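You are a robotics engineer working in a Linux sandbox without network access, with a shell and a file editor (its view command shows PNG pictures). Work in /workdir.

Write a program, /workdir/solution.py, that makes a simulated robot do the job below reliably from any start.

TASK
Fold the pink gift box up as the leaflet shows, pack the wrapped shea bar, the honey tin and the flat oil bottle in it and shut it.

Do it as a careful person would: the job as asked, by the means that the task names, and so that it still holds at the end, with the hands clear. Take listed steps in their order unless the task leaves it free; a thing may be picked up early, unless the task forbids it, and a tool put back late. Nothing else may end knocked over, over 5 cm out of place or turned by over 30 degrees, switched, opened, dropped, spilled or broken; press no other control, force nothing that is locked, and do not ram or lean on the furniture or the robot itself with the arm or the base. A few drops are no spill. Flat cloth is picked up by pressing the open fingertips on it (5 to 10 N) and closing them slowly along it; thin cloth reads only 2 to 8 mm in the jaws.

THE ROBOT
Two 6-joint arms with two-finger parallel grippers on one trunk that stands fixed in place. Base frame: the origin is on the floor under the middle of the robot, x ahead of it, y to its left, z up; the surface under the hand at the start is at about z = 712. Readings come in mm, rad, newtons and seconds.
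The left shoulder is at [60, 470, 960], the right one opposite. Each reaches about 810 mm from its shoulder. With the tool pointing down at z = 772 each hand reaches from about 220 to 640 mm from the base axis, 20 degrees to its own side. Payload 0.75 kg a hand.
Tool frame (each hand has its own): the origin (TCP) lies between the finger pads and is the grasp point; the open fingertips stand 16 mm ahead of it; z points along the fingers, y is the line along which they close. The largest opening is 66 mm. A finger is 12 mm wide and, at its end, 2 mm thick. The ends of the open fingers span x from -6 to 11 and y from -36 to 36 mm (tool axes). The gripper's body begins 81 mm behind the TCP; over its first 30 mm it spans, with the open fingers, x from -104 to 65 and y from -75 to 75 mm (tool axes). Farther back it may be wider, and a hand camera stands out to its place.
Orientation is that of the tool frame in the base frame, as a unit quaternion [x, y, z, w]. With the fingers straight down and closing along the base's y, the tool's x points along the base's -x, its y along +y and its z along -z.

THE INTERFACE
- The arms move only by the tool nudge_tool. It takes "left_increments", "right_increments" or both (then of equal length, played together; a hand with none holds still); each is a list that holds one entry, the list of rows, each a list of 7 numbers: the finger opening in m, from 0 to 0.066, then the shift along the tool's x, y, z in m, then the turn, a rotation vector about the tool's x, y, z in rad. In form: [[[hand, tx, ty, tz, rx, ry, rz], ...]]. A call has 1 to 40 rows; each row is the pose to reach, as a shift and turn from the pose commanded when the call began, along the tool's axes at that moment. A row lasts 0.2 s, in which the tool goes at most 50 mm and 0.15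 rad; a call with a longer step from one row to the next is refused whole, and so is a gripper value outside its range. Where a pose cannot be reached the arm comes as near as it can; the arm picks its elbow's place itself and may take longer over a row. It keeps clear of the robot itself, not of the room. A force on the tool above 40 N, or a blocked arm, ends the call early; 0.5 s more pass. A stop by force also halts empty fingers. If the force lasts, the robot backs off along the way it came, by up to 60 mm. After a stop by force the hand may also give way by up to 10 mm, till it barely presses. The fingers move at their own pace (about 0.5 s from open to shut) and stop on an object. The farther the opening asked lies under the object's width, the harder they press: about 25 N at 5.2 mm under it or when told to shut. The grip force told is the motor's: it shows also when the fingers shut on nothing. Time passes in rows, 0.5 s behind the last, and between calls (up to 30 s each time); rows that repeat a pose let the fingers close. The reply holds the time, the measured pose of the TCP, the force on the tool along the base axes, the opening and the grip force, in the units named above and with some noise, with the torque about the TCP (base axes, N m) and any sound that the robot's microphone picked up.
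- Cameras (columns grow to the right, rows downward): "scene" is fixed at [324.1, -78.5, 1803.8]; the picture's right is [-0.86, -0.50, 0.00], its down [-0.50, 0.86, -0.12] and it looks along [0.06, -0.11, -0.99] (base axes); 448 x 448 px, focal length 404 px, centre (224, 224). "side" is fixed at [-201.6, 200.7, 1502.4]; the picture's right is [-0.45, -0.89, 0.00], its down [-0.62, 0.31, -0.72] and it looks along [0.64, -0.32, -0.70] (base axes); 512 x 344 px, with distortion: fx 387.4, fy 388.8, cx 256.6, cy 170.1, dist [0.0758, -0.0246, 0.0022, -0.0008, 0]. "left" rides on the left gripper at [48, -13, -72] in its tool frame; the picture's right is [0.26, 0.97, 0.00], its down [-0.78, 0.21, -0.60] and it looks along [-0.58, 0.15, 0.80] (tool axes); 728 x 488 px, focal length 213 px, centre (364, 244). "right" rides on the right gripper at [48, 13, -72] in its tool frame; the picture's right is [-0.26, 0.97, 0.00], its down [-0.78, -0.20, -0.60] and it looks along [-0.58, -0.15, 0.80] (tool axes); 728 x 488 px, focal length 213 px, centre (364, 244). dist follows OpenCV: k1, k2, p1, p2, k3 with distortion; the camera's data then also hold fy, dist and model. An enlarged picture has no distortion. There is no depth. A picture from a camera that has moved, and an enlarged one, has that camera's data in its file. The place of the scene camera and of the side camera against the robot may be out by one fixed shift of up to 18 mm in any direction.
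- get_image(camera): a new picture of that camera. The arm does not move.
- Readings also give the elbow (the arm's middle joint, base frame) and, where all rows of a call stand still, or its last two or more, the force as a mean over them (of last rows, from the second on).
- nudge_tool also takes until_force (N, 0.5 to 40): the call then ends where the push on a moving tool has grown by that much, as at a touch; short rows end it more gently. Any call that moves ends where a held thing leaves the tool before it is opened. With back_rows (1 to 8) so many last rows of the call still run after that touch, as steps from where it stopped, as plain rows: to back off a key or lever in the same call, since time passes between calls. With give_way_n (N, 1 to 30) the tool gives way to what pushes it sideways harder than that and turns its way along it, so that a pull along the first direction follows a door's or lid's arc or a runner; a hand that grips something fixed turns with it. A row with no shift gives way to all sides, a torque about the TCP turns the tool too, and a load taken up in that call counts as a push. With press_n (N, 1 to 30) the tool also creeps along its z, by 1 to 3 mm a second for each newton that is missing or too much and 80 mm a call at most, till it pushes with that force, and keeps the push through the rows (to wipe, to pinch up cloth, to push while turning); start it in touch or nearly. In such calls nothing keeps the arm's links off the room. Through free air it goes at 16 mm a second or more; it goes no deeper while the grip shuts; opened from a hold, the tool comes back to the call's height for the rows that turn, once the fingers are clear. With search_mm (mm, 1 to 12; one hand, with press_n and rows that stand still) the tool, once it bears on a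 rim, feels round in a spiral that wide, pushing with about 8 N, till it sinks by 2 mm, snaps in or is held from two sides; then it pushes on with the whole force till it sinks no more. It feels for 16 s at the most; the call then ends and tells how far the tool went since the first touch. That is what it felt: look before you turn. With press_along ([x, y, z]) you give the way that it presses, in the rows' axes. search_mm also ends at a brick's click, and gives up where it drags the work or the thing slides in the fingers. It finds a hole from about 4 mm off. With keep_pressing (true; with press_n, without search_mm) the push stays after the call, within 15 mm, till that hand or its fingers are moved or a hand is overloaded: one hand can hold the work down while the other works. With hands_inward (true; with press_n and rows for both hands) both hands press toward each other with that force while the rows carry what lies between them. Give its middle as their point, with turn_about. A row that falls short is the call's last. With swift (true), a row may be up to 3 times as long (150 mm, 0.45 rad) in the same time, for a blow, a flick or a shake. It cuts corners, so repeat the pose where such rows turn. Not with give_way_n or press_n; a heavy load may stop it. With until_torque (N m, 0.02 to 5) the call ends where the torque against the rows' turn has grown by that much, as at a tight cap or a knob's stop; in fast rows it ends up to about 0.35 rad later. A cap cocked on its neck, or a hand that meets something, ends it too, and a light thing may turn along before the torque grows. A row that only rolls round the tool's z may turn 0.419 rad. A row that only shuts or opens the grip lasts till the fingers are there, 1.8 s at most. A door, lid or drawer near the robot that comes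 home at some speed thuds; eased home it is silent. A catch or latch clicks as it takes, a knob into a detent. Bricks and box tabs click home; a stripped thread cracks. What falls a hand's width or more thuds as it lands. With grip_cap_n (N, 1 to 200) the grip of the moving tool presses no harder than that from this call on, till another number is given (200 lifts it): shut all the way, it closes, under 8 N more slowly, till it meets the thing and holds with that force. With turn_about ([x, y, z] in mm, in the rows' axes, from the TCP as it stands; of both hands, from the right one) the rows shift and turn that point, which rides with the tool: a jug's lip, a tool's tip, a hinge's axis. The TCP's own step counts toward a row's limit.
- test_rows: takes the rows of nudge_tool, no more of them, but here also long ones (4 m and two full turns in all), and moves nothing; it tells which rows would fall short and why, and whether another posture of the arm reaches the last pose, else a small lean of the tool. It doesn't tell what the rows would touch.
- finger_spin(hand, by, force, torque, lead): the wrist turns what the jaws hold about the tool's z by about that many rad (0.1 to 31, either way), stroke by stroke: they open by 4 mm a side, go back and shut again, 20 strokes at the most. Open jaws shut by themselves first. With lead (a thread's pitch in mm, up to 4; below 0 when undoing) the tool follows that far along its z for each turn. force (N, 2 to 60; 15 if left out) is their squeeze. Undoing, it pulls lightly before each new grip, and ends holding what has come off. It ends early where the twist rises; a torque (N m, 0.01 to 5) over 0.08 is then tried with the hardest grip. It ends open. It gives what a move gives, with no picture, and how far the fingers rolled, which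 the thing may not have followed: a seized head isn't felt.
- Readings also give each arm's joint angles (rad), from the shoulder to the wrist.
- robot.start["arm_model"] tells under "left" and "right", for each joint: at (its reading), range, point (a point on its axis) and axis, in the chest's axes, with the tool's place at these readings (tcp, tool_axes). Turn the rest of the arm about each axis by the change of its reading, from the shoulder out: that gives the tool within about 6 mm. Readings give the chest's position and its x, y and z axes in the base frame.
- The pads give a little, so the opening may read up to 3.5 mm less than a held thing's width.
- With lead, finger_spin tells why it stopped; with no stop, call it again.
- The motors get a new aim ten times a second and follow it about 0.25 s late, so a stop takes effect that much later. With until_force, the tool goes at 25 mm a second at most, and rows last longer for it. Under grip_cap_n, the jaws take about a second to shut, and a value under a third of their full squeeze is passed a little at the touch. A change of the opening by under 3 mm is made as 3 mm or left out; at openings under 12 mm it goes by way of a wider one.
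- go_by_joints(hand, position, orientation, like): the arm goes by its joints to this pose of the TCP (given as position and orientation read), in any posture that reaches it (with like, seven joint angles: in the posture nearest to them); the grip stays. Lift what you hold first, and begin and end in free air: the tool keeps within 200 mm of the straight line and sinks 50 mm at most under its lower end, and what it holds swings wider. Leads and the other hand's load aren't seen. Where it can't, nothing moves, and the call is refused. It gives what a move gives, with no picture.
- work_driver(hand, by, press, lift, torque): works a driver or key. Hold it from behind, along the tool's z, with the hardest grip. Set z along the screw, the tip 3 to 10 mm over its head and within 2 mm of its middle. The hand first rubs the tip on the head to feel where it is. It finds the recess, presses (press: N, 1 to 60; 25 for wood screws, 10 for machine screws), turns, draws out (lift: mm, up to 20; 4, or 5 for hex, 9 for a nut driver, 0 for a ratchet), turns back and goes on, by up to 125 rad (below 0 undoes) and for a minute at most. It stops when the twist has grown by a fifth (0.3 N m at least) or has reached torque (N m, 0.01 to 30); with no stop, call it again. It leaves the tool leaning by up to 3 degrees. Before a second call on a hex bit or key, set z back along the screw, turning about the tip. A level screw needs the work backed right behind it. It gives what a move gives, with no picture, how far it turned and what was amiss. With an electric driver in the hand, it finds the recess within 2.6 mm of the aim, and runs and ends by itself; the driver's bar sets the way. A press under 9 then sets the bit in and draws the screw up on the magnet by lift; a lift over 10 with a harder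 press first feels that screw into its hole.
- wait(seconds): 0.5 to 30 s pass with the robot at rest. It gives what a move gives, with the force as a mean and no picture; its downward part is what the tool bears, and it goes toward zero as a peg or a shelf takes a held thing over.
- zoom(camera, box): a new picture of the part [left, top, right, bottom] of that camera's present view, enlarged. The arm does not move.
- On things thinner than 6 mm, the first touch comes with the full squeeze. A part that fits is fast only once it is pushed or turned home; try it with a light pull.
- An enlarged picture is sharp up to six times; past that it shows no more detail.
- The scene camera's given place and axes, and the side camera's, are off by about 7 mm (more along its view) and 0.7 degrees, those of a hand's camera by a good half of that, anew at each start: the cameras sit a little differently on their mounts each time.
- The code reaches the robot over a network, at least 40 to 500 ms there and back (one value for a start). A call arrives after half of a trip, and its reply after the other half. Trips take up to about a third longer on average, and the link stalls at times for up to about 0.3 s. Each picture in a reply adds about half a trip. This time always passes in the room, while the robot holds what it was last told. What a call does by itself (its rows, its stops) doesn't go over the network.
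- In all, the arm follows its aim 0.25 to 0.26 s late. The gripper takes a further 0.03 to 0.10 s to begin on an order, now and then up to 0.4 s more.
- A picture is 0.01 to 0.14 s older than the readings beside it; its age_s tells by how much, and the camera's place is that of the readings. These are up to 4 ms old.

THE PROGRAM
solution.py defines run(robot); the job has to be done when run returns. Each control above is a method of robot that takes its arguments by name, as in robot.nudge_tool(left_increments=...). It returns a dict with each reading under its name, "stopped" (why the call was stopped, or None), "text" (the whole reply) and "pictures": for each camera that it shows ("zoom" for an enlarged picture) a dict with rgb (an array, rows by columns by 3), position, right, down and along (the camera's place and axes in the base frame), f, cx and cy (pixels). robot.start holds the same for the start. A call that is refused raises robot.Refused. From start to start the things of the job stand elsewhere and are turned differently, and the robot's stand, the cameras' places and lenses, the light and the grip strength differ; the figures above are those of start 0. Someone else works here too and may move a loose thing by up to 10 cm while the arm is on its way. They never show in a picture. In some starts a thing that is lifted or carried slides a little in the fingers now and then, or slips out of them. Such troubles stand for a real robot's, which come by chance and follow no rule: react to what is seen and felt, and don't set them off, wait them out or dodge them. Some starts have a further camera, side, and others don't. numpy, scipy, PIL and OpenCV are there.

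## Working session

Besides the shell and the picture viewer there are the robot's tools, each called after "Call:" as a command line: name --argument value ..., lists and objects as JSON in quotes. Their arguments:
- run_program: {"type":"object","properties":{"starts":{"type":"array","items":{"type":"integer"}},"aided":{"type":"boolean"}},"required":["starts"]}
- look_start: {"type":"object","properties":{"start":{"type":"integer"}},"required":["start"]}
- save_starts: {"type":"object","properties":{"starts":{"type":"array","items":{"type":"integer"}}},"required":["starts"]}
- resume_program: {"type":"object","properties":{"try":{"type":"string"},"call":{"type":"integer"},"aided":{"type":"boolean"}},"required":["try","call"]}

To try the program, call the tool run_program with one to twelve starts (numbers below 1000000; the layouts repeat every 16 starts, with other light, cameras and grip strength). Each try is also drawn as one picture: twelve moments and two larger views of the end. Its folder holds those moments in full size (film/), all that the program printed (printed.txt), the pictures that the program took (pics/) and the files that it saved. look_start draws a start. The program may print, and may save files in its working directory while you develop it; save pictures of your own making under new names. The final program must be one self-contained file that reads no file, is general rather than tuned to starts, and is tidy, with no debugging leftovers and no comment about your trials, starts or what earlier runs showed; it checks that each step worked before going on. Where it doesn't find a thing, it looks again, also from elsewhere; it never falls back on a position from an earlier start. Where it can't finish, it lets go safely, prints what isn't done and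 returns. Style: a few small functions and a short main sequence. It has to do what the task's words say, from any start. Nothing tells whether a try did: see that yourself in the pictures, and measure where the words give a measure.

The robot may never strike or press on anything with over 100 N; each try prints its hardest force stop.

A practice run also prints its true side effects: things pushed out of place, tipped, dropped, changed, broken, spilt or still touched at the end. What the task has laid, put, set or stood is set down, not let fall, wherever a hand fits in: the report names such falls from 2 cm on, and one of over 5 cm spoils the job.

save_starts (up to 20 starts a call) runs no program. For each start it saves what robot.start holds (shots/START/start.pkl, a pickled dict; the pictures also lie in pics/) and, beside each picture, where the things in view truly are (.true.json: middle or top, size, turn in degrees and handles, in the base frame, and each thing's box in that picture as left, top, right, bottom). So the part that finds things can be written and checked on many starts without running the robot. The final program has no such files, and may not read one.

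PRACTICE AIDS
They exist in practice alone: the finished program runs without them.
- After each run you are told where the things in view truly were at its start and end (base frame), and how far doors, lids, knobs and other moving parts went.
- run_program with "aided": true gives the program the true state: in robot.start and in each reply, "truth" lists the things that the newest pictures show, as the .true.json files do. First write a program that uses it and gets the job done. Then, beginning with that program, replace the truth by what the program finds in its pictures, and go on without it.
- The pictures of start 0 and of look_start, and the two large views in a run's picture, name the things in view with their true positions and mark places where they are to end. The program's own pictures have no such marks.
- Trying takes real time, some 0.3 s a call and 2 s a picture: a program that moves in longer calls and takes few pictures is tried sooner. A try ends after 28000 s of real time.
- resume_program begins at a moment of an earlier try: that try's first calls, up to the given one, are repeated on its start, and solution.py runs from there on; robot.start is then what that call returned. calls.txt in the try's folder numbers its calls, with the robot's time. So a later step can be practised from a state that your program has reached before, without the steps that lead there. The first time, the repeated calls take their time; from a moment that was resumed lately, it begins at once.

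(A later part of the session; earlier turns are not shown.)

View /tmp/m.png

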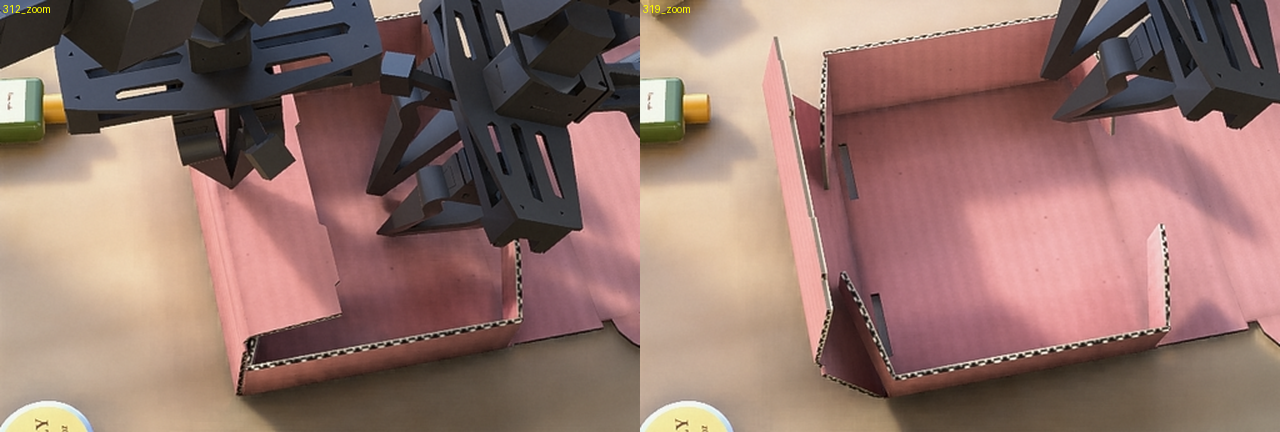

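```bash
cd /workdir; ls; ls dev; wc -l dev/*.py; cat dev/b.sh; cat dev/core.py
```

```text
__pycache__
dev
pics
runs
shots
solution.py
start0
b.sh
cal1.py
cal2.py
cal3.py
core.py
fr.py
harness.py
kin.py
l.sh
lay.py
lib0.py
mont.py
more1.py
more2.py
off.py
pnp.py
tools.py
   16 dev/cal1.py
   33 dev/cal2.py
   24 dev/cal3.py
  272 dev/core.py
   20 dev/fr.py
   61 dev/harness.py
   27 dev/kin.py
   26 dev/lay.py
   76 dev/lib0.py
   14 dev/mont.py
   80 dev/more1.py
   83 dev/more2.py
   15 dev/off.py
   49 dev/pnp.py
    9 dev/tools.py
  805 total
#!/bin/sh
# build solution.py from the library, the harness and an experiment on stdin
cd /workdir; cat dev/core.py $(ls dev/more*.py 2>/dev/null) dev/harness.py - > solution.py; python3 -m py_compile solution.py
import re

import cv2
import numpy as np
from scipy.ndimage import map_coordinates
from scipy.spatial.transform import Rotation

UP = np.array([0.0, 0.0, 1.0])
TIP = np.array([3.0, 0.0, 16.0])  # middle of the shut fingertips, tool frame
BODY = np.array([[x, side * y, -81] for x, y in ((-104, 30), (-20, 75), (20, 75), (65, 30)) for side in (-1, 1)])
TRUNK = (180, 840)  # the robot's own body lies behind this x and below this z
JOINTS = [0, 1, 3, 4, 5, 6]
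DEAD_BAND = np.radians([0.27, 0.13, 0.19, 0.14, 0.1, 0.33])  # lag of each unloaded joint through friction
STIFFNESS = 1000 * np.array([70, 265, 210, 78, 55, 10])  # of each joint, N mm per rad


def unit(v):
    v = np.asarray(v, float)
    return v / np.linalg.norm(v)


def turn(rotvec):
    return cv2.Rodrigues(np.asarray(rotvec, float))[0]


def turn_of(R):
    return Rotation.from_matrix(R).as_rotvec()


def spin(axis, degrees):
    return turn(unit(axis) * np.radians(degrees))


def axes(z, y):
    z = unit(z)
    y = unit(y - z * (z @ y))
    return np.column_stack([np.cross(y, z), y, z])


def lean(azimuth, tilt, roll=0.0):
    """Tool pointing down with its wrist leaning towards an azimuth; at roll 0 the jaws close across the lean."""
    u = spin(UP, azimuth)[:, 0]
    t = np.radians(tilt)
    return axes(-u * np.sin(t) - UP * np.cos(t), np.cross(u, UP)) @ spin(UP, roll)


def swung(pose, point, axis, degrees, grip=None):
    """A pose turned about a line."""
    R = spin(axis, degrees)
    return point + R @ (pose[0] - point), R @ pose[1], pose[2] if grip is None else grip


def rows_between(a, b, shift, angle):
    """How many steps of at most that shift and angle lead from one pose to another."""
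    return int(max(np.linalg.norm(b[0] - a[0]) / shift, np.linalg.norm(turn_of(b[1] @ a[1].T)) / angle)) + 1


def between(a, b, steps):
    """Evenly spaced poses after a, up to b."""
    swing = turn_of(b[1] @ a[1].T)
    return [(a[0] + (b[0] - a[0]) * t, turn(swing * t) @ a[1], b[2]) for t in np.arange(1, steps + 1) / steps]


class Arm:
    """One arm: its kinematics, the error of its readings and the pose it was last told."""

    def __init__(self, name, start):
        model = start["arm_model"][name]
        chest = np.array(start["chest position"], float)
        self.name = name
        self.side = 1 if name == "left" else -1
        self.rest = np.array(model["at"])[JOINTS]
        self.range = np.array(model["range"])[JOINTS] + [0.04, -0.04]
        self.range[[2, 4], 0] = 0.22  # clear of the stretched elbow and of the straight wrist
        self.points = np.array(model["point"])[JOINTS] + chest
        self.axes = np.array([unit(model["axis"][j]) for j in JOINTS])
        self.tcp = np.array(model["tcp"]) + chest
        self.tool = Rotation.from_matrix(np.array(model["tool_axes"]).T).as_matrix()
        self.error = np.zeros(18)  # joint zeros, base shift and turn, camera shift and turn
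        self.update(start)
        self.push = np.zeros(3)  # force that the fingertips are to exert
        self.aim = (None, None, 66.0)
        self.rest_here()

    def update(self, reply):
        self.read = (np.array(reply[self.name + "_position"], float),
                     Rotation.from_quat(reply[self.name + "_orientation"]).as_matrix())
        self.q = np.array(reply[self.name + "_joint angles"])[JOINTS]
        self.width = reply[self.name + "_gripper_width"]
        self.squeeze = reply[self.name + "_gripper_force"]
        self.force = np.array(reply[self.name + "_force"], float)

    def chain(self, q):
        """TCP, tool axes, and a point and the direction of each joint's axis."""
        R, shift, points, directions = np.eye(3), np.zeros(3), [], []
        for point, axis, angle in zip(self.points, self.axes, q - self.rest):
            points.append(R @ point + shift)
            directions.append(R @ axis)
            step = turn(axis * angle)
            shift = shift + R @ (point - step @ point)
            R = R @ step
        return R @ self.tcp + shift, R @ self.tool, np.array(points), np.array(directions)

    def effect(self, q, point):
        """How joint angles and a shift and turn of the arm's base move a point that rides on the tool."""
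        _, _, points, directions = self.chain(q)
        eye = np.eye(3)
        return np.block([[np.cross(directions, point - points).T, eye, np.cross(eye, point - points[1]).T],
                         [directions.T, 0 * eye, eye]])

    def true_chain(self, q):
        p, R, points, directions = self.chain(q + self.error[:6])
        tilt = turn(self.error[9:12])
        return tilt @ (p - points[1]) + points[1] + self.error[6:9], tilt @ R, points, directions

    def corrected(self, read, q):
        """The true TCP and tool axes behind a reading."""
        p, R = self.chain(q)[:2]
        true_p, true_R = self.true_chain(q)[:2]
        return read[0] + true_p - p, true_R @ R.T @ read[1]

    def pose(self):
        """Where the fingertips truly are, and the tool's axes."""
        p, R = self.corrected(self.read, self.q)
        return p + R @ TIP, R

    def solve(self, tip, R, q, bounded=False):
        """Joint angles near q that put the fingertips there, and by how much they miss.

        Bounded, the joints keep inside their ranges, and the tool rather leans than misses its place."""
        low, high = self.range.T if bounded else (-9, 9)
        weight = 30 if bounded else 200
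        for _ in range(40):
            q = np.clip(q, low, high)
            p, now, points, directions = self.true_chain(q)
            p = p + now @ TIP
            miss = np.r_[tip - p, weight * turn_of(R @ now.T)]
            J = np.vstack([np.cross(directions, p - points).T, weight * directions.T])
            J = J * ~((q <= low) & (miss @ J < 0) | (q >= high) & (miss @ J > 0))
            step = np.linalg.solve(J.T @ J + 9 * np.eye(6), J.T @ miss)
            if np.abs(step).max() < 5e-5:
                break
            q = q + step * min(1, 0.4 / np.abs(step).max())
        return np.clip(q, low, high), np.linalg.norm(miss)

    def posture(self, tip, R):
        """Joint angles for a pose, elbow up and with the wrist unwound."""
        away = tip - 216 * R[:, 2] - self.points[1]
        ahead = self.tcp - self.points[1]
        waist = self.rest[0] + np.arctan2(away[1], away[0]) - np.arctan2(ahead[1], ahead[0])
        q = np.array([waist, 0.6, 1.2, 0.0, 1.2, 0.0])
        q[5] = turn_of(self.chain(q)[1].T @ R)[2] * np.sign(self.axes[5] @ self.tool[:, 2])
        q = self.solve(tip, R, q)[0]
        return (q + np.pi) % (2 * np.pi) - np.pi

    def room(self, path):
        """How far, in rad, a path keeps from the ends of the joints' ranges; below zero if it is out of reach."""
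        q, least = self.posture(*path[0][:2]), np.inf
        for tip, R, _ in path:
            q, miss = self.solve(tip, R, q)
            body = tip + (BODY - TIP) @ R.T
            clear = np.maximum(body[:, 0] - TRUNK[0], body[:, 2] - TRUNK[1]).min() / 100
            least = min(least, (q - self.range[:, 0]).min(), (self.range[:, 1] - q).min(), 1 - miss, clear)
        return least

    def sag(self, q):
        """How far each joint gives under the arm's own weight."""
        p, R, points, directions = self.chain(q)
        weights = ((points[2], 9.1, 2), (points[4], 4.9, 3), (p - 90 * R[:, 2] - 2 * R[:, 0], 2.6, 6))
        return sum((np.cross(at - points, -weight * UP) * directions).sum(1) * (np.arange(6) < borne)
                   for at, weight, borne in weights) / STIFFNESS

    def rest_here(self):
        """Guesses from the readings what the motors aim at, as is needed after a stop."""
        self.told, self.sure = self.chain(self.q - self.sag(self.q))[:2], False
        self.aim_q, self.lag, self.strain = self.q, np.zeros(6), np.zeros(6)
        self.aim = (*self.pose(), self.aim[2])

    def line(self, tip=None, R=None, grip=None, speed=30, start=None):
        """Evenly spaced poses from the present aim (or from start) to a new one."""
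        start = start or self.aim
        end = [old if new is None else new for old, new in zip(start, (tip, R, grip))]
        return between(start, end, rows_between(start, end, speed, min(0.11, speed / 100)))

    def commands(self, path):
        """The poses to tell the motors so that the fingertips follow a path in spite of errors and friction."""
        out = []
        for tip, R, grip in path:
            q, miss = self.solve(tip, R, self.aim_q)
            if miss > 1 or (np.minimum(q - self.range[:, 0], self.range[:, 1] - q) < 0).any():
                q = self.solve(tip, R, self.aim_q, bounded=True)[0]
            strain = self.effect(q, tip)[:3, :6].T @ self.push / STIFFNESS
            self.lag = np.clip(self.lag + (q + strain - self.aim_q - self.strain) / np.radians(0.15), -1, 1)
            self.aim_q, self.strain = q, strain
            sag = self.sag(q)
            out.append((*self.chain(q + strain - sag + self.lag * (DEAD_BAND + 0.56 * np.abs(sag)))[:2], grip))
        return out


class Rig:
    """Both arms and the cameras."""

    def __init__(self, robot):
        self.robot = robot
        self.left, self.right = Arm("left", robot.start), Arm("right", robot.start)
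        self.arms = (self.left, self.right)

    def call(self, tool, **arguments):
        reply = getattr(self.robot, tool)(**arguments)
        if "left_position" in reply:
            for arm in self.arms:
                arm.update(reply)
        return reply

    def play(self, paths, **options):
        """Runs the arms along their paths together; returns why they were stopped, if they were."""
        count = max(len(path) for path in paths.values())
        plans = {arm: arm.commands(path + path[-1:] * (count - len(path))) for arm, path in paths.items()}
        rows = {arm: [arm.told] for arm in paths}
        for step in range(count):
            parts = max(rows_between(rows[arm][-1], plans[arm][step], 48, 0.145) for arm in paths)
            for arm in paths:
                rows[arm] += between(rows[arm][-1], plans[arm][step], parts)
        for first in range(1, max(map(len, rows.values())), 40):
            for arm in paths:
                p0, R0 = arm.told[:2]
                options[arm.name + "_increments"] = [[
                    [float(np.clip(grip, 0, 66)) / 1000, *((p - p0) @ R0 / 1000).tolist(), *turn_of(R0.T @ R).tolist()]
                    for p, R, grip in rows[arm][first:first + 40]]]
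            reply = self.call("nudge_tool", **options)
            for arm in paths:
                arm.told, arm.aim = rows[arm][:first + 40][-1], paths[arm][-1]
                if reply["stopped"]:
                    arm.rest_here()
                elif f"{arm.name} hand out of reach" in reply["text"]:
                    arm.rest_here()
            self.after(paths, reply)
            if reply["stopped"]:
                return reply["stopped"]

    def after(self, paths, reply):
        pass

    def move(self, arm, tip=None, R=None, grip=None, speed=30, hold=0, **options):
        path = arm.line(tip, R, grip, speed)
        return self.play({arm: path + path[-1:] * hold}, **options)

    def resync(self, arm):
        """Gives the motors a known aim again, in free air."""
        if not arm.sure and arm.room([arm.aim]) > 0.1:
            p, R = arm.told[:2]
            self.call("go_by_joints", hand=arm.name, position=p.tolist(), like=np.insert(arm.q, 2, 0).tolist(),
                      orientation=Rotation.from_matrix(R).as_quat().tolist())
            arm.sure = True

    def travel(self, arm, tip, R, grip=None, over=None):
        """Goes up, across at a safe height while the wrist turns the way its joints allow, and down to a pose."""
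        over = max(arm.aim[0][2], tip[2]) if over is None else over
        start, end = np.r_[arm.aim[0][:2], max(over, arm.aim[0][2])], np.r_[tip[:2], max(over, tip[2])]
        grip = arm.aim[2] if grip is None else grip
        path = arm.line(start)
        q0, q1 = arm.solve(start, arm.aim[1], arm.aim_q)[0], arm.posture(end, R)
        steps = int(max(np.linalg.norm(end - start) / 35, np.abs(q1 - q0).max() / 0.12)) + 1
        for t in np.arange(1, steps + 1) / steps:
            p, M = arm.true_chain(q0 + (q1 - q0) * t)[:2]
            p = p + M @ TIP
            path.append((np.r_[p[:2], max(p[2], min(start[2], end[2]))], M, grip))
        if not arm.sure:
            self.play({arm: path})
            self.resync(arm)
            path = [arm.aim]
        return self.play({arm: path + arm.line(tip, R, start=path[-1], speed=20)})
```

```bash
cd /workdir; cat dev/more1.py dev/more2.py dev/harness.py; cat dev/l.sh
```

```text
TABLE = 712.0
FLIP = spin(UP, 180)


class Box:
    """Where the box lies: its frame has x to its right, y to its back and its origin under the base's middle."""

    def __init__(self, x, y, yaw):
        self.origin, self.yaw, self.R = np.array([x, y, TABLE]), yaw, spin(UP, yaw)

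    def at(self, x, y, z=0.0):
        return self.origin + self.R @ [x, y, z]

    def way(self, x, y, z=0.0):
        return self.R @ unit([x, y, z])


def rolled(path, roll):
    return [(tip, R @ roll, grip) for tip, R, grip in path]


def best_roll(arm, path):
    """Of the two rolls that give the same grip, the one that leaves the joints more room."""
    return max((np.eye(3), FLIP), key=lambda roll: arm.room(rolled(path, roll)))


def pinch_pose(anchor, out, R, tilt, width, grip):
    """One fingertip on the anchor, the other that far outward, the hand tilted inward."""
    swing = spin(np.cross(out, UP), tilt)
    return anchor + swing @ out * width / 2 + 2 * np.sin(np.radians(max(tilt, 0))) * UP, swing @ R, grip


def touch(rig, arm, pose):
    """Lowers the hand onto what lies at that pose; returns how much higher it was met."""
    tip, R, grip = pose
    rig.move(arm, tip + 7 * UP, R, grip, speed=15)
    arm.push = -3 * UP
    rig.move(arm, tip, speed=4, hold=1)
    return arm.pose()[0][2] - tip[2]


def stroke(rig, arm, crease, out, length, angle, first=-2.0, squeeze=11, press=24, top=30, overfold=None):
    """Pins the card behind a crease with one fingertip and lifts the flap's edge with the other by tilting the hand."""
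    reach, rise = length * np.cos(np.radians(angle)), length * np.sin(np.radians(angle))
    inset = min(64 - reach, 34)
    anchor = crease - inset * out + 3 * UP
    R = axes(-UP, out)
    while True:
        sweep = [pinch_pose(anchor, out, R, tilt, 66, 66) for tilt in (-5, 5, 15, top)]
        roll = best_roll(arm, sweep)
        if arm.room(rolled(sweep, roll)) > 0.03 or top < 16:
            break
        top -= 2
    R = R @ roll
    landing = anchor + 4 * out + 2.2 * UP
    rig.travel(arm, *pinch_pose(landing + (15 + rise) * UP, out, R, -4.5, 66, 66))
    anchor = anchor + touch(rig, arm, pinch_pose(landing, out, R, -4.5, 66, 66)) * UP
    arm.push = 0 * UP
    rig.move(arm, *pinch_pose(anchor + 2.2 * UP - 3 * out, out, R, -4.5, 66, 66), speed=4)
    arm.push = -press * UP
    anchor = anchor - out
    width = inset + reach
    rig.play({arm: [pinch_pose(anchor - 2 * out, out, R, first, 66, 66)] * 2})
    path = [pinch_pose(anchor, out, R, first, width - 2, width - 10)] * 2
    for tilt in np.linspace(4, top, 5):
        lead = np.arcsin(min(0.7, (rise + inset * np.sin(np.radians(tilt))) / length))
        width = length * np.cos(lead) + inset * np.cos(np.radians(tilt)) - 2
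        path.append(pinch_pose(anchor, out, R, tilt, width, width - 10))
    rig.play({arm: path}, grip_cap_n=squeeze)
    if overfold:
        last = inset * np.sin(np.radians(overfold)) / np.sin(np.radians(overfold - top)) + 4
        rig.play({arm: [pinch_pose(anchor, out, R, top, w, w - 2) for w in np.linspace(width - 8, last, 8)]})
        rig.call("wait", seconds=3)
    width = arm.width
    arm.push = -3 * UP
    rig.play({arm: [pinch_pose(anchor, out, R, top, w, w) for w in np.linspace(width + 3, 66, 2 + int((66 - width) / 8))]})
    arm.push = 0 * UP
    rig.move(arm, arm.aim[0] - 30 * arm.aim[1][:, 2] + 10 * UP)


def azimuth(v):
    return np.degrees(np.arctan2(v[1], v[0]))


def pin(rig, arm, point, towards, least=0, force=15, grip=66):
    """Presses the open fingertips on the card, the wrist leaning out of the other hand's way."""
    poses = [lean(azimuth(towards), tilt, roll) for tilt in range(least, 46, 5) for roll in (180, 0)]
    R = next((R for R in poses if arm.room([(point + 40 * UP, R, 66), (point, R, 66)]) > 0.06), None)
    rig.travel(arm, point + 25 * UP, R, grip, over=TABLE + 110)
    rise = touch(rig, arm, (point, R, grip))
    arm.push = -force * UP
    rig.move(arm, point + rise * UP, hold=1)


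def withdraw(rig, arm, height=110, grip=None):
    arm.push = 0 * UP
    rig.move(arm, arm.aim[0] - 25 * arm.aim[1][:, 2], grip=grip, speed=12)
    rig.move(arm, np.r_[arm.aim[0][:2], TABLE + height])


def swing_panel(rig, arm, pose, point, axis, degrees, back):
    """Takes a panel by its faces, turns it about its crease, waits and eases it back to where it will rest."""
    arc = [swung(pose, point, axis, a, 0) for a in np.linspace(0, degrees, int(abs(degrees) / 7) + 2)]
    roll = best_roll(arm, arc)
    pose, arc = (pose[0], pose[1] @ roll, pose[2]), rolled(arc, roll)
    rig.travel(arm, pose[0] - 35 * pose[1][:, 2], pose[1], pose[2], over=TABLE + 100)
    rig.move(arm, pose[0], speed=12, hold=1)
    rig.play({arm: arc[:1] * 3}, grip_cap_n=20)
    rig.play({arm: arc})
    rig.call("wait", seconds=3)
    rig.play({arm: arc[:-int(back / 7) - 2:-1]})
    rig.move(arm, grip=18, hold=2)
    withdraw(rig, arm)


def carry(rig, arm, box, goal, x):
    """Slides the blank to another place by one of its standing sides."""
    poses = [(b.at(x, 0, 33), axes(-UP, b.way(1, 0)), 0) for b in (box, goal)]
    path = poses[:1] + arm.line(*poses[1], speed=15, start=poses[0])
    path = rolled(path, best_roll(arm, path))
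    rig.travel(arm, path[0][0] + 35 * UP, path[0][1], 44, over=TABLE + 90)
    rig.move(arm, path[0][0], speed=12, hold=1)
    rig.play({arm: path[:1] * 3}, grip_cap_n=20)
    rig.play({arm: path + path[-1:]})
    rig.move(arm, grip=34, hold=2)
    withdraw(rig, arm)


def fold_ear(rig, arm, box, sx, sy, degrees=132):
    side = spin(box.way(0, sx), 4)
    foot = box.at(86.5 * sx, 68 * sy, 1.5)
    pose = (foot + side @ box.R @ [0, 33 * sy, 31], side @ axes(-UP, box.way(1, 0)), 40)
    swing_panel(rig, arm, pose, foot, side @ UP * sx * sy, degrees, 48)


def finger_pose(point, out, R, tilt, width, grip):
    """The inner fingertip on a point, the hand tilted inward."""
    swing = spin(np.cross(out, UP), tilt)
    return point + swing @ out * width / 2, swing @ R, grip


def along(degrees):
    return np.array([np.cos(np.radians(degrees)), np.sin(np.radians(degrees))])


def roll_path(box, lifted, r=21):
    """Path of a fingertip that raises the front wall and rolls the inner wall over it and down."""
    out, foot = box.way(0, -1), box.at(0, -71.7, 1.5)
    R = axes(-UP, out)
    path = []
    stages = [(0, lifted, -30, 0), (24, lifted + 16, -30, 0), (55, lifted + 22, -28, 0), (90, lifted + 28, -8, 20),
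              (91, 92, 0, 50), (91, 115, 0, 36), (91, 180, 0, 10)]
    for stage, steps in zip(zip(stages, stages[1:]), (5, 5, 6, 4, 4, 9)):
        for wall, bend, tilt, width in np.linspace(*stage, steps, endpoint=False):
            facing = wall + bend
            u, z = 48.1 * along(wall) + 6.9 * along(wall + bend * 0.4) + 46 * along(facing) + 2.5 * along(facing - 90) \
                - (46 - r) * along(max(facing, 113 + tilt))
            if bend >= 115:
                width = 2.5 - u
            path.append(finger_pose(foot + u * out + max(z, 2) * UP, out, R, tilt, width, width))
    return path

# ---------------------------------------------------------------- development harness
import builtins,pickle,glob,copy
np.set_printoptions(precision=1, suppress=True, linewidth=220)
_LOG=open('log.txt','w')
def print(*a,**k): builtins.print(*a,**k,file=_LOG,flush=True)
SHORT={'left side':'LS','right side':'RS','left front ear':'LFE','right front ear':'RFE','left back ear':'LBE','right back ear':'RBE','front wall':'FW','wall top':'WT','inner wall':'IW','back wall':'BW','lid':'LID','lid flap':'FLAP','left lid wing':'LW','right lid wing':'RW'}
class DevRig(Rig):
    def __init__(s,robot):
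        s.n=0; s.states={}; s.truth=robot.start.get('truth'); s.cams={k:{a:b for a,b in c.items() if a!='rgb'}|{'shape':c['rgb'].shape} for k,c in robot.start['pictures'].items()}; s.clock=0; s.seen={}
        Rig.__init__(s,robot); s.note()
    def call(s,tool,**k):
        r=Rig.call(s,tool,**k); s.n+=1
        if 'truth' in r: s.truth=r['truth']; s.note()
        s.clock=r.get('clock',s.clock)
        m=[l for l in r['text'].split('\n') if not re.match('clock|left_|right_|chest |(left|right) joints allow|[0-9.]+ times|taken|stopped in|stops so far|$',l)]
        if m: print('   TEXT',m)
        if tool!='nudge_tool': s.save()
        return r
    def note(s):
        s.now={x['name']:x for x in s.truth or []}; s.seen.update(s.now)
    def save(s):
        d={k:v for k,v in s.__dict__.items() if k not in('robot','states')}
        d['arms']=None; d['left']=s.left.__dict__; d['right']=s.right.__dict__
        if 'box' in d and hasattr(d['box'],'__dict__'): d['box']=d['box'].__dict__
        with open('states.pkl','ab') as f: pickle.dump(d,f)
    def tr(s):
        d=s.now; b=d.get('pink gift box')
        return '%s %s'%('(%d %d %d y%d t%d)'%(*b['centre'],b['yaw'],b['tilt']) if b else '',' '.join('%s=%d'%(v,d['pink gift box '+k]['now']) for k,v in SHORT.items() if 'pink gift box '+k in d and abs(d['pink gift box '+k]['now'])>.5))
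    def after(s,paths,r):
        for a in paths:
            p,R=a.pose(); b=s.seen.get('pink gift box')
            loc=(p-[*b['centre'][:2],712])@spin(UP,b['yaw']) if b else p
            e=(p-a.aim[0])@spin(UP,b['yaw']) if b else p-a.aim[0]
            print(s.n,a.name[0].upper(),'%.0fs'%s.clock,loc,'e',e,'t%.1f/%.1f'%tuple(np.degrees(np.arcsin([R[2,1],a.aim[1][2,1]]))),'F',np.round(a.force).astype(int),'w',a.width,'%.0fN'%a.squeeze,s.tr(),(r['stopped'] or '')[:90])
        s.save()
    def look(s,cam,pt,half):
        c=s.cams[cam]; d=np.array(pt,float)-c['position']; z=d@c['along']; u=c['cx']+c['f']*(d@c['right'])/z; v=c['cy']+c['f']*(d@c['down'])/z
        H,W=c['shape'][:2]; hv=half*H/W; u=np.clip(u,half,W-half); v=np.clip(v,hv,H-hv)
        r=s.call('zoom',camera=cam,box=[int(u-half),int(v-hv),int(u+half),int(v+hv)]); print(s.n,'look',cam,s.tr()); return r['pictures']['zoom']
    def B(s,x,y,z=0):
        b=s.seen['pink gift box']; return np.array([*b['centre'][:2],712.])+spin(UP,b['yaw'])@[x,y,z]
    def frame(s):
        b=s.seen['pink gift box']; o=np.array([*b['centre'][:2],712.]); M=spin(UP,b['yaw'])
        return (lambda x,y,z=0:o+M@[x,y,z]),M[:,0],M[:,1]
    def ang(s,k): return s.seen['pink gift box '+{v:n for n,v in SHORT.items()}[k]]['now']
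def resume(robot,run,call):
    f=open('/workdir/runs/%s/states.pkl'%run,'rb')
    while True:
        d=pickle.load(f)
        if d['n']==call: break
    g=DevRig.__new__(DevRig); g.__dict__.update(d); g.robot=robot
    for h in('left','right'):
        a=Arm.__new__(Arm); a.sure=False; a.__dict__.update(d[h]); setattr(g,h,a); a.range=Arm(h,pickle.load(open('/workdir/shots/15/start.pkl','rb'))).range
    if isinstance(d.get('box'),dict): g.box=Box.__new__(Box); g.box.__dict__.update(d['box'])
    g.arms=(g.left,g.right); g.save(); return g
def known15(g):
    for a,x in((g.left,[0.63,0.01,-0.34,-3.23,1.98,-1.86,4.74,-2.04,-5.14,-0.09,0.2,0.09,3.97,-4.29,2.1,0.04,0.51,-0.06]),(g.right,[0.13,-0.37,-0.15,0.32,-0.71,-0.64,0.31,0.99,2.5,0.1,-0.03,-0.03,-0.54,-3.56,2.64,0.14,0.73,0.01])):
        a.error=np.r_[np.radians(x[:6]),x[12:15],np.radians(x[15:18]),x[6:9],np.radians(x[9:12])]; a.aim=(*a.pose(),66.)
def tbox(g):
    b=g.seen['pink gift box']; return Box(*b['centre'][:2],b['yaw'])
#!/bin/sh
# log of the newest try
d=$(ls -td /workdir/runs/*/ | head -1); echo $d; tail -n ${1:-60} $d/log.txt | cut -c1-${2:-190}
```

```bash
cd /workdir; cat solution.py | sed -n '/^def run/,$p'; ls runs | tail -5; ls runs/034_start15 runs/034_start15/film runs/034_start15/pics; cat runs/034_start15/log.txt | cut -c1-220 | tail -40; cat dev/pnp.py dev/cal3.py dev/off.py
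```

```text
def run(robot):
    g=resume(robot,'033_start15',235)
    L,R=g.left,g.right
    b=tbox(g); a=g.ang('IW')+g.ang('WT')
    pin(g,R,b.at(0,25,3),b.way(0,1),least=30,grip=24); print(R.aim[1][:,0],R.q)
    path=roll_path(b,a); path=rolled(path,best_roll(L,path)); print('room',L.room(path))
    t,M,_=path[0]
    g.travel(L,t+b.way(0,-1)*20+10*UP,M,0,over=TABLE+90)
    g.move(L,t+b.way(0,-1)*10,speed=10)
    g.move(L,t,speed=6)
    for i in range(0,len(path),3):
        g.play({L:path[i:i+3]},grip_cap_n=25)
    g.play({L:[(*path[-1][:2],0)]*3})
    g.look('side',b.at(0,0),70)
    g.move(L,grip=30,hold=2); withdraw(g,L); g.travel(L,np.array([330,250,880.]),lean(90,10,90)); withdraw(g,R)
    g.look('side',b.at(0,0),70)
030_start15
031_start15
032_start15
033_start15
034_start15
runs/034_start15:
calls.txt
film
film.png
log.txt
pics
printed.txt
solution.py
states.pkl

runs/034_start15/film:
00_479s.png
01_479s.png
02_505s.png
03_505s.png
04_505s.png
05_533s.png
06_533s.png
07_561s.png
08_561s.png
09_561s.png
10_589s.png
11_589s.png

runs/034_start15/pics:
289_zoom.json
289_zoom.png
312_zoom.json
312_zoom.png
319_zoom.json
319_zoom.png
236 R 533s [  4.6  23.2 109.8] e [ 4.6 -1.8 81.8] t1.7/0.0 F [ 3  3 -2] w 24.2 0N (375 -36 714 y-180 t0) LS=79 RS=73 LFE=77 RFE=74 LBE=78 RBE=77 WT=1 
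237 R 535s [ 0.8 24.2 29.1] e [ 0.8 -0.8  1.1] t-0.0/0.0 F [-2 -3  2] w 24.2 0N (375 -36 714 y-180 t0) LS=79 RS=73 LFE=77 RFE=74 LBE=78 RBE=77 WT=1 IW=27 
238 R 536s [ 0.5 24.4 10.4] e [ 0.5 -0.6  0.4] t0.0/0.0 F [-2 -1  2] w 24.2 0N (375 -36 714 y-180 t0) LS=79 RS=73 LFE=77 RFE=74 LBE=78 RBE=77 WT=1 IW=27 
239 R 538s [ 0.6 23.9  7.5] e [-0.4 -2.1  4.5] t0.1/0.0 F [-4 -6 12] w 24.2 0N (376 -35 713 y-180 t0) LS=79 RS=73 LFE=76 RFE=74 LBE=78 RBE=77 WT=1 IW=27 
240 R 539s [ 0.4 24.3  7.5] e [-0.6 -1.7 -0. ] t-0.1/0.0 F [ 4  6 16] w 24.2 1N (376 -35 713 y-180 t0) LS=79 RS=73 LFE=76 RFE=74 LBE=78 RBE=77 WT=1 IW=27 
[-0.   0.9  0.5] [0.8 0.8 1.7 0.9 0.5 1.6]
room 0.2080940115176115
241 L 548s [   0.4 -185.1   13.7] e [-0.6 -1.2  0.2] t-30.1/-30.0 F [-2  1  2] w 0.0 0N (376 -35 713 y-180 t0) LS=79 RS=73 LFE=76 RFE=74 LBE=78 RBE=77 WT=1 IW=27 
242 L 550s [   0.7 -174.9    3.2] e [-0.3 -1.  -0.3] t-30.2/-30.0 F [-2  1  2] w 0.0 0N (376 -35 713 y-180 t0) LS=79 RS=73 LFE=76 RFE=74 LBE=78 RBE=77 WT=1 IW=27 
243 L 551s [   0.5 -164.8    3.1] e [-0.5 -1.  -0.4] t-30.1/-30.0 F [-3  3  3] w 0.0 0N (376 -35 713 y-180 t0) LS=79 RS=73 LFE=76 RFE=74 LBE=78 RBE=77 WT=1 IW=27 
244 L 552s [   0.1 -158.6   16.7] e [-0.9 -3.  -1.7] t-29.7/-30.0 F [-1  1 -2] w 0.0 0N (376 -35 713 y-180 t0) LS=79 RS=73 LFE=76 RFE=74 LBE=78 RBE=77 FW=3 WT=4 IW=35 
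245 L 554s [  -0.1 -139.3   40.8] e [-1.1 -3.9 -2.2] t-29.6/-30.0 F [ 0  1 -4] w 0.0 0N (376 -35 713 y-180 t0) LS=79 RS=73 LFE=76 RFE=74 LBE=78 RBE=77 FW=15 WT=9 IW=45 
246 L 556s [  -0.1 -117.4   58.1] e [-1.1 -6.1 -3.1] t-28.3/-28.8 F [-1  4 -3] w 0.0 0N (376 -35 713 y-180 t0) LS=79 RS=73 LFE=76 RFE=74 LBE=78 RBE=77 FW=30 WT=11 IW=51 
247 L 558s [ -2.2 -96.4  70.5] e [-3.2 -4.7  0.5] t-24.4/-24.7 F [-4  5  2] w 3.5 0N (376 -36 713 y-180 t0) LS=77 RS=72 LFE=78 RFE=75 LBE=78 RBE=77 FW=53 WT=11 IW=49 
248 L 559s [ -2.7 -76.4  72.9] e [-3.7 -2.5  2.3] t-14.7/-14.7 F [-3  5  4] w 12.9 0N (376 -36 713 y-180 t0) LS=75 RS=69 LFE=84 RFE=82 LBE=78 RBE=77 FW=73 WT=10 IW=50 
249 L 561s [ -2.8 -62.7  70.2] e [-3.8  1.2  5.1] t-6.6/-6.0 F [-3  5  4] w 27.3 0N (376 -36 713 y-180 t0) LS=76 RS=70 LFE=93 RFE=98 LBE=78 RBE=77 FW=90 WT=9 IW=48 
250 L 562s [ -2.7 -65.2  65.2] e [-3.7  5.4  8.7] t-1.3/0.0 F [-3  4  8] w 50.3 0N (376 -36 713 y-180 t0) LS=75 RS=73 LFE=107 RFE=106 LBE=78 RBE=77 FW=94 WT=12 IW=57 
251 L 564s [ -3.1 -60.1  62.8] e [-4.1  5.1 13.2] t-1.2/0.0 F [-4  6 12] w 39.0 0N (376 -36 713 y-180 t0) LS=76 RS=74 LFE=101 RFE=105 LBE=78 RBE=77 FW=92 WT=13 IW=62 
252 L 566s [ -2.9 -53.5  59.5] e [-3.9  7.5 17.5] t-1.6/0.0 F [-1  2 18] w 26.9 0N (376 -36 713 y-180 t0) LS=77 RS=76 LFE=100 RFE=106 LBE=78 RBE=77 FW=92 WT=14 IW=69 
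253 L 568s [ -3.1 -53.2  58.2] e [-4.1 10.3 22.7] t-1.9/0.0 F [-1 -1 21] w 23.0 4N (376 -36 713 y-180 t0) LS=78 RS=77 LFE=100 RFE=106 LBE=78 RBE=77 FW=92 WT=14 IW=71 
254 L 569s [ -3.3 -56.2  57.9] e [-4.3 10.7 26.6] t-2.0/0.0 F [-3  1 22] w 16.0 5N (376 -36 713 y-180 t0) LS=78 RS=78 LFE=101 RFE=107 LBE=78 RBE=77 FW=92 WT=17 IW=68 
255 L 571s [ -3.8 -57.2  57.7] e [-4.8  9.7 26.3] t-2.0/0.0 F [-5  6 20] w 0.0 6N (376 -36 713 y180 t0) LS=78 RS=78 LFE=113 RFE=114 LBE=78 RBE=77 FW=94 WT=22 IW=61 
256 look side (376 -36 713 y180 t0) LS=78 RS=78 LFE=113 RFE=114 LBE=78 RBE=77 FW=94 WT=22 IW=61
257 L 574s [ -4.8 -53.1  58.5] e [-5.8 13.8 27.2] t-2.8/0.0 F [ 0 -3 19] w 29.2 0N (376 -36 713 y180 t0) LS=78 RS=77 LFE=96 RFE=102 LBE=78 RBE=77 FW=86 WT=22 IW=68 
258 L 575s [ -4.2 -63.9  65.2] e [-5.2  3.   8.8] t-0.8/0.0 F [ 2 -3  0] w 30.0 0N (376 -36 713 y180 t0) LS=78 RS=76 LFE=86 RFE=85 LBE=78 RBE=77 FW=77 WT=18 IW=70 
259 L 577s [ -1.9 -68.6 112.6] e [-2.9 -1.7  2.6] t0.1/0.0 F [ 0  0 -2] w 30.0 0N (376 -36 713 y180 t0) LS=78 RS=73 LFE=79 RFE=75 LBE=78 RBE=77 FW=53 WT=9 IW=38 
260 L 585s [  44.1 -286.8  167.8] e [-1.9 -0.8 -0.2] t9.9/10.0 F [ 2 -2  0] w 30.0 0N (376 -36 713 y180 t0) LS=78 RS=73 LFE=79 RFE=75 LBE=78 RBE=77 FW=53 WT=9 IW=38 
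261 R 586s [-2.1 35.7 29.3] e [-1.1  0.2  0.1] t-0.0/0.0 F [ 3  2 -3] w 24.2 0N (374 -38 713 y-180 t0) LS=78 RS=73 LFE=78 RFE=75 LBE=78 RBE=77 FW=52 WT=9 IW=38 
262 R 588s [ -2.7  35.5 109.8] e [-1.7 -0.  -0.2] t0.2/0.0 F [ 0 -1 -1] w 24.2 0N (374 -38 713 y-180 t0) LS=78 RS=73 LFE=78 RFE=75 LBE=78 RBE=77 FW=52 WT=9 IW=38 
263 look side (374 -38 713 y-180 t0) LS=78 RS=73 LFE=78 RFE=75 LBE=78 RBE=77 FW=52 WT=9 IW=38
import numpy as np,cv2
from scipy.spatial.transform import Rotation as Rot
from scipy.ndimage import map_coordinates
from tools import project
HALF=[(0,-172.5),(29.5,-172.5),(31,-175.5),(63.5,-175.5),(65,-172.5),(80.7,-172.5),(83.3,-126.7),(83.5,-120),(89.5,-120),(89.5,-128),(122.8,-128),(132.8,-108),(132.8,-69.5),(134.8,-69.5),(134.8,69),(132.8,69),(132.8,104.5),(122.8,124.3),(89.5,124.3),(89.5,120),(83,120),(83,126.5),(90,129.5),(97,134.5),(104,141.5),(113,155),(121.5,170),(121.5,232),(83,247.5),(83,254),(77,254),(66,294.5),(0,294.5)]
OUT=np.array(HALF+[(-x,y) for x,y in HALF[-2:0:-1]])
SLOT=np.array([(29.5,-67.2),(29.5,-62.7),(65.5,-62.7),(65.5,-67.2)])
def samples(poly,step=4,minlen=7):
    P=[];N=[];I=[]
    for i,(a,b) in enumerate(zip(poly,np.roll(poly,-1,0))):
        L=np.linalg.norm(b-a)
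        if L<minlen: continue
        d=(b-a)/L;n=max(1,int((L-3)/step))
        for t in (np.arange(n)+.5)/n: P.append(a+d*(1.5+t*(L-3)));N.append([d[1],-d[0]]);I.append(i)
    return np.array(P),np.array(N),np.array(I)
def pinkness(rgb):
    l=np.log(cv2.GaussianBlur(rgb.astype(np.float32),(0,0),.7)+8)
    return l[...,0]+l[...,2]-2*l[...,1], l
def feat(rgb):
    f,l=pinkness(rgb); m=(f>.15)&(l[...,0]-l[...,1]>.15)&(l[...,2]-l[...,1]>-.18)&(l[...,0]>np.log(60))
    return f,l,m
def moved(c,x):
    R=Rot.from_rotvec(x[3:]).as_matrix(); d=dict(c); d['position']=c['position']+x[:3]
    for k in('right','down','along'): d[k]=R@c[k]
    return d
def find_edges(c,F,P,Pn,w):
    f,l,m=F; uv=project(c,P); t=project(c,P+np.cross(Pn,[0,0,1]))-uv; n=np.c_[-t[:,1],t[:,0]]; n/=np.linalg.norm(n,axis=1)[:,None]
    n*=np.sign(((project(c,P+Pn)-uv)*n).sum(1))[:,None]
    H,W=f.shape; ok=(uv>6).all(1)&(uv[:,0]<W-6)&(uv[:,1]<H-6)&((P-c['position'])@c['along']>20)
    s=np.arange(-w-3,w+3.01,.5); S=uv[:,None]+s[None,:,None]*n[:,None]-.5
    g=lambda a:map_coordinates(a,[S[...,1],S[...,0]],order=1,mode='nearest')
    ff,mm,rr,gg=g(f),g(m.astype(np.float32)),g(l[...,0]),g(l[...,0]-l[...,2])
    d=(ff[:,4:-8]-ff[:,8:-4])*(mm[:,:-12]>.5)*(mm[:,12:]<.5)*((rr[:,12:]>rr[:,:-12]-.55))
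    k=d.argmax(1); i=np.arange(len(P)); ok&=(d[i,k]>.06)&(k>0)&(k<d.shape[1]-1)
    k=np.clip(k,1,d.shape[1]-2); a,b,e=d[i,k-1],d[i,k],d[i,k+1]; off=s[k+6]+.25*(a-e)/np.minimum(a-2*b+e,-1e-6)
    return ok,uv+off[:,None]*n,n
def pnp(c,bc,yaw):
    a=np.radians(yaw);Rb=Rot.from_rotvec([0,0,a]).as_matrix()
    p,n,I=samples(OUT); P=np.c_[p,np.zeros(len(p))]@Rb.T+[bc[0],bc[1],715]; Pn=np.c_[n,np.zeros(len(p))]@Rb.T
    F=feat(c['rgb']); x=np.zeros(6); prior=1/np.array([15,15,15,.08,.08,.08])
    for w in(30,30,20,20,12,8,5,3,3,3):
        ok,uv,n=find_edges(moved(c,x),F,P,Pn,w)
        if ok.sum()<20: return None
        res=lambda x:((project(moved(c,x),P[ok])-uv[ok])*n[ok]).sum(1)
        for _ in range(3):
            r=res(x);J=np.stack([(res(x+e)-r)/e.sum() for e in np.diag([.1]*3+[1e-4]*3)],1)
            wt=1/(1+(r/(w/5))**2)/max(w/4,1)**2; Hs=J.T@(J*wt[:,None])+np.diag(prior**2)
            x=x-np.linalg.solve(Hs,J.T@(wt*r)+prior**2*x)
    return x,Hs,ok,uv,n,res(x),P,I
import sys,pickle;sys.path.insert(0,'/workdir/dev')
from cal2 import *
def calib(run):
    out,am,b=pickle.load(open(f'/tmp/{run}.pkl','rb'));res={}
    for h in('left','right'):
        K=Kin(am[h]);D=[d for d in out if d[0]==h];As=[];bs=[]
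        for _,c,r,o in D:
            M,tau=design(K,r,h,c,['cam','base']);L=np.linalg.cholesky(np.linalg.inv(np.linalg.inv(o[1])*.5+np.diag([.3]*3+[.001]*3)**2)).T
            As.append(L@M);bs.append(L@o[0])
        A=np.vstack(As);y=np.concatenate(bs);w=np.ones(len(y));pr=1/np.array([1,1,1,2,2,2,4,4,4,.4,.4,.4,4,4,4,.3,.3,.3])**2
        for _ in range(5):
            x=np.linalg.solve(A.T@(A*w[:,None])+np.diag(pr),A.T@(w*y));e=y-A@x;w=np.repeat(1/(1+(e.reshape(-1,6)**2).mean(1)/4),6)
        res[h]=x
    return res,am
def true_pose(K,x,p,R,q):
    q,_=K.ik(p,R,q);_,_,P,A,_=K.fk(q,True)
    dp=np.cross(A,p-P).T@np.radians(x[:6])+x[12:15]+np.cross(np.radians(x[15:18]),p-P[1]);dr=A.T@np.radians(x[:6])+np.radians(x[15:18])
    return p+dp,Rot.from_rotvec(dr).as_matrix()@R
if __name__=='__main__':
    exec(open('dev/lib0.py').read().split('import builtins')[0])
    np.set_printoptions(precision=2)
    X,am=calib('006_start15');print(X)
    for h,p,R in(('left',[422.1,-43.2,738.2],lean(100,35)),('right',[273.9,-117.7,729.9],lean(-110,30)),('right',[297,-115.3,732.3],lean(-110,30)),('right',[399.8,-98.1,729.6],DOWN)):
        K=Kin(am[h]);pt,Rt=true_pose(K,X[h],np.array(p),R,K.at);print(h,pt-p,[pt+Rt@[x,0,16] for x in(-2,8)])
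# offline access to the library and to saved states
import sys,os,pickle,glob,builtins
os.chdir('/tmp')
src=''.join(open(f).read() for f in ['/workdir/dev/core.py']+sorted(glob.glob('/workdir/dev/more*.py'))+['/workdir/dev/harness.py'])
exec(src.replace("def print(*a,**k): builtins.print(*a,**k,file=_LOG,flush=True)",""))
os.chdir('/workdir')
def states(run):
    f=open('/workdir/runs/%s/states.pkl'%run,'rb');out=[]
    while True:
        try: d=pickle.load(f)
        except EOFError: return out
        for h in('left','right'):
            a=Arm.__new__(Arm); a.__dict__.update(d[h]); d[h]=a
        out.append(d)
def start(s): return pickle.load(open(f'/workdir/shots/{s}/start.pkl','rb'))
```

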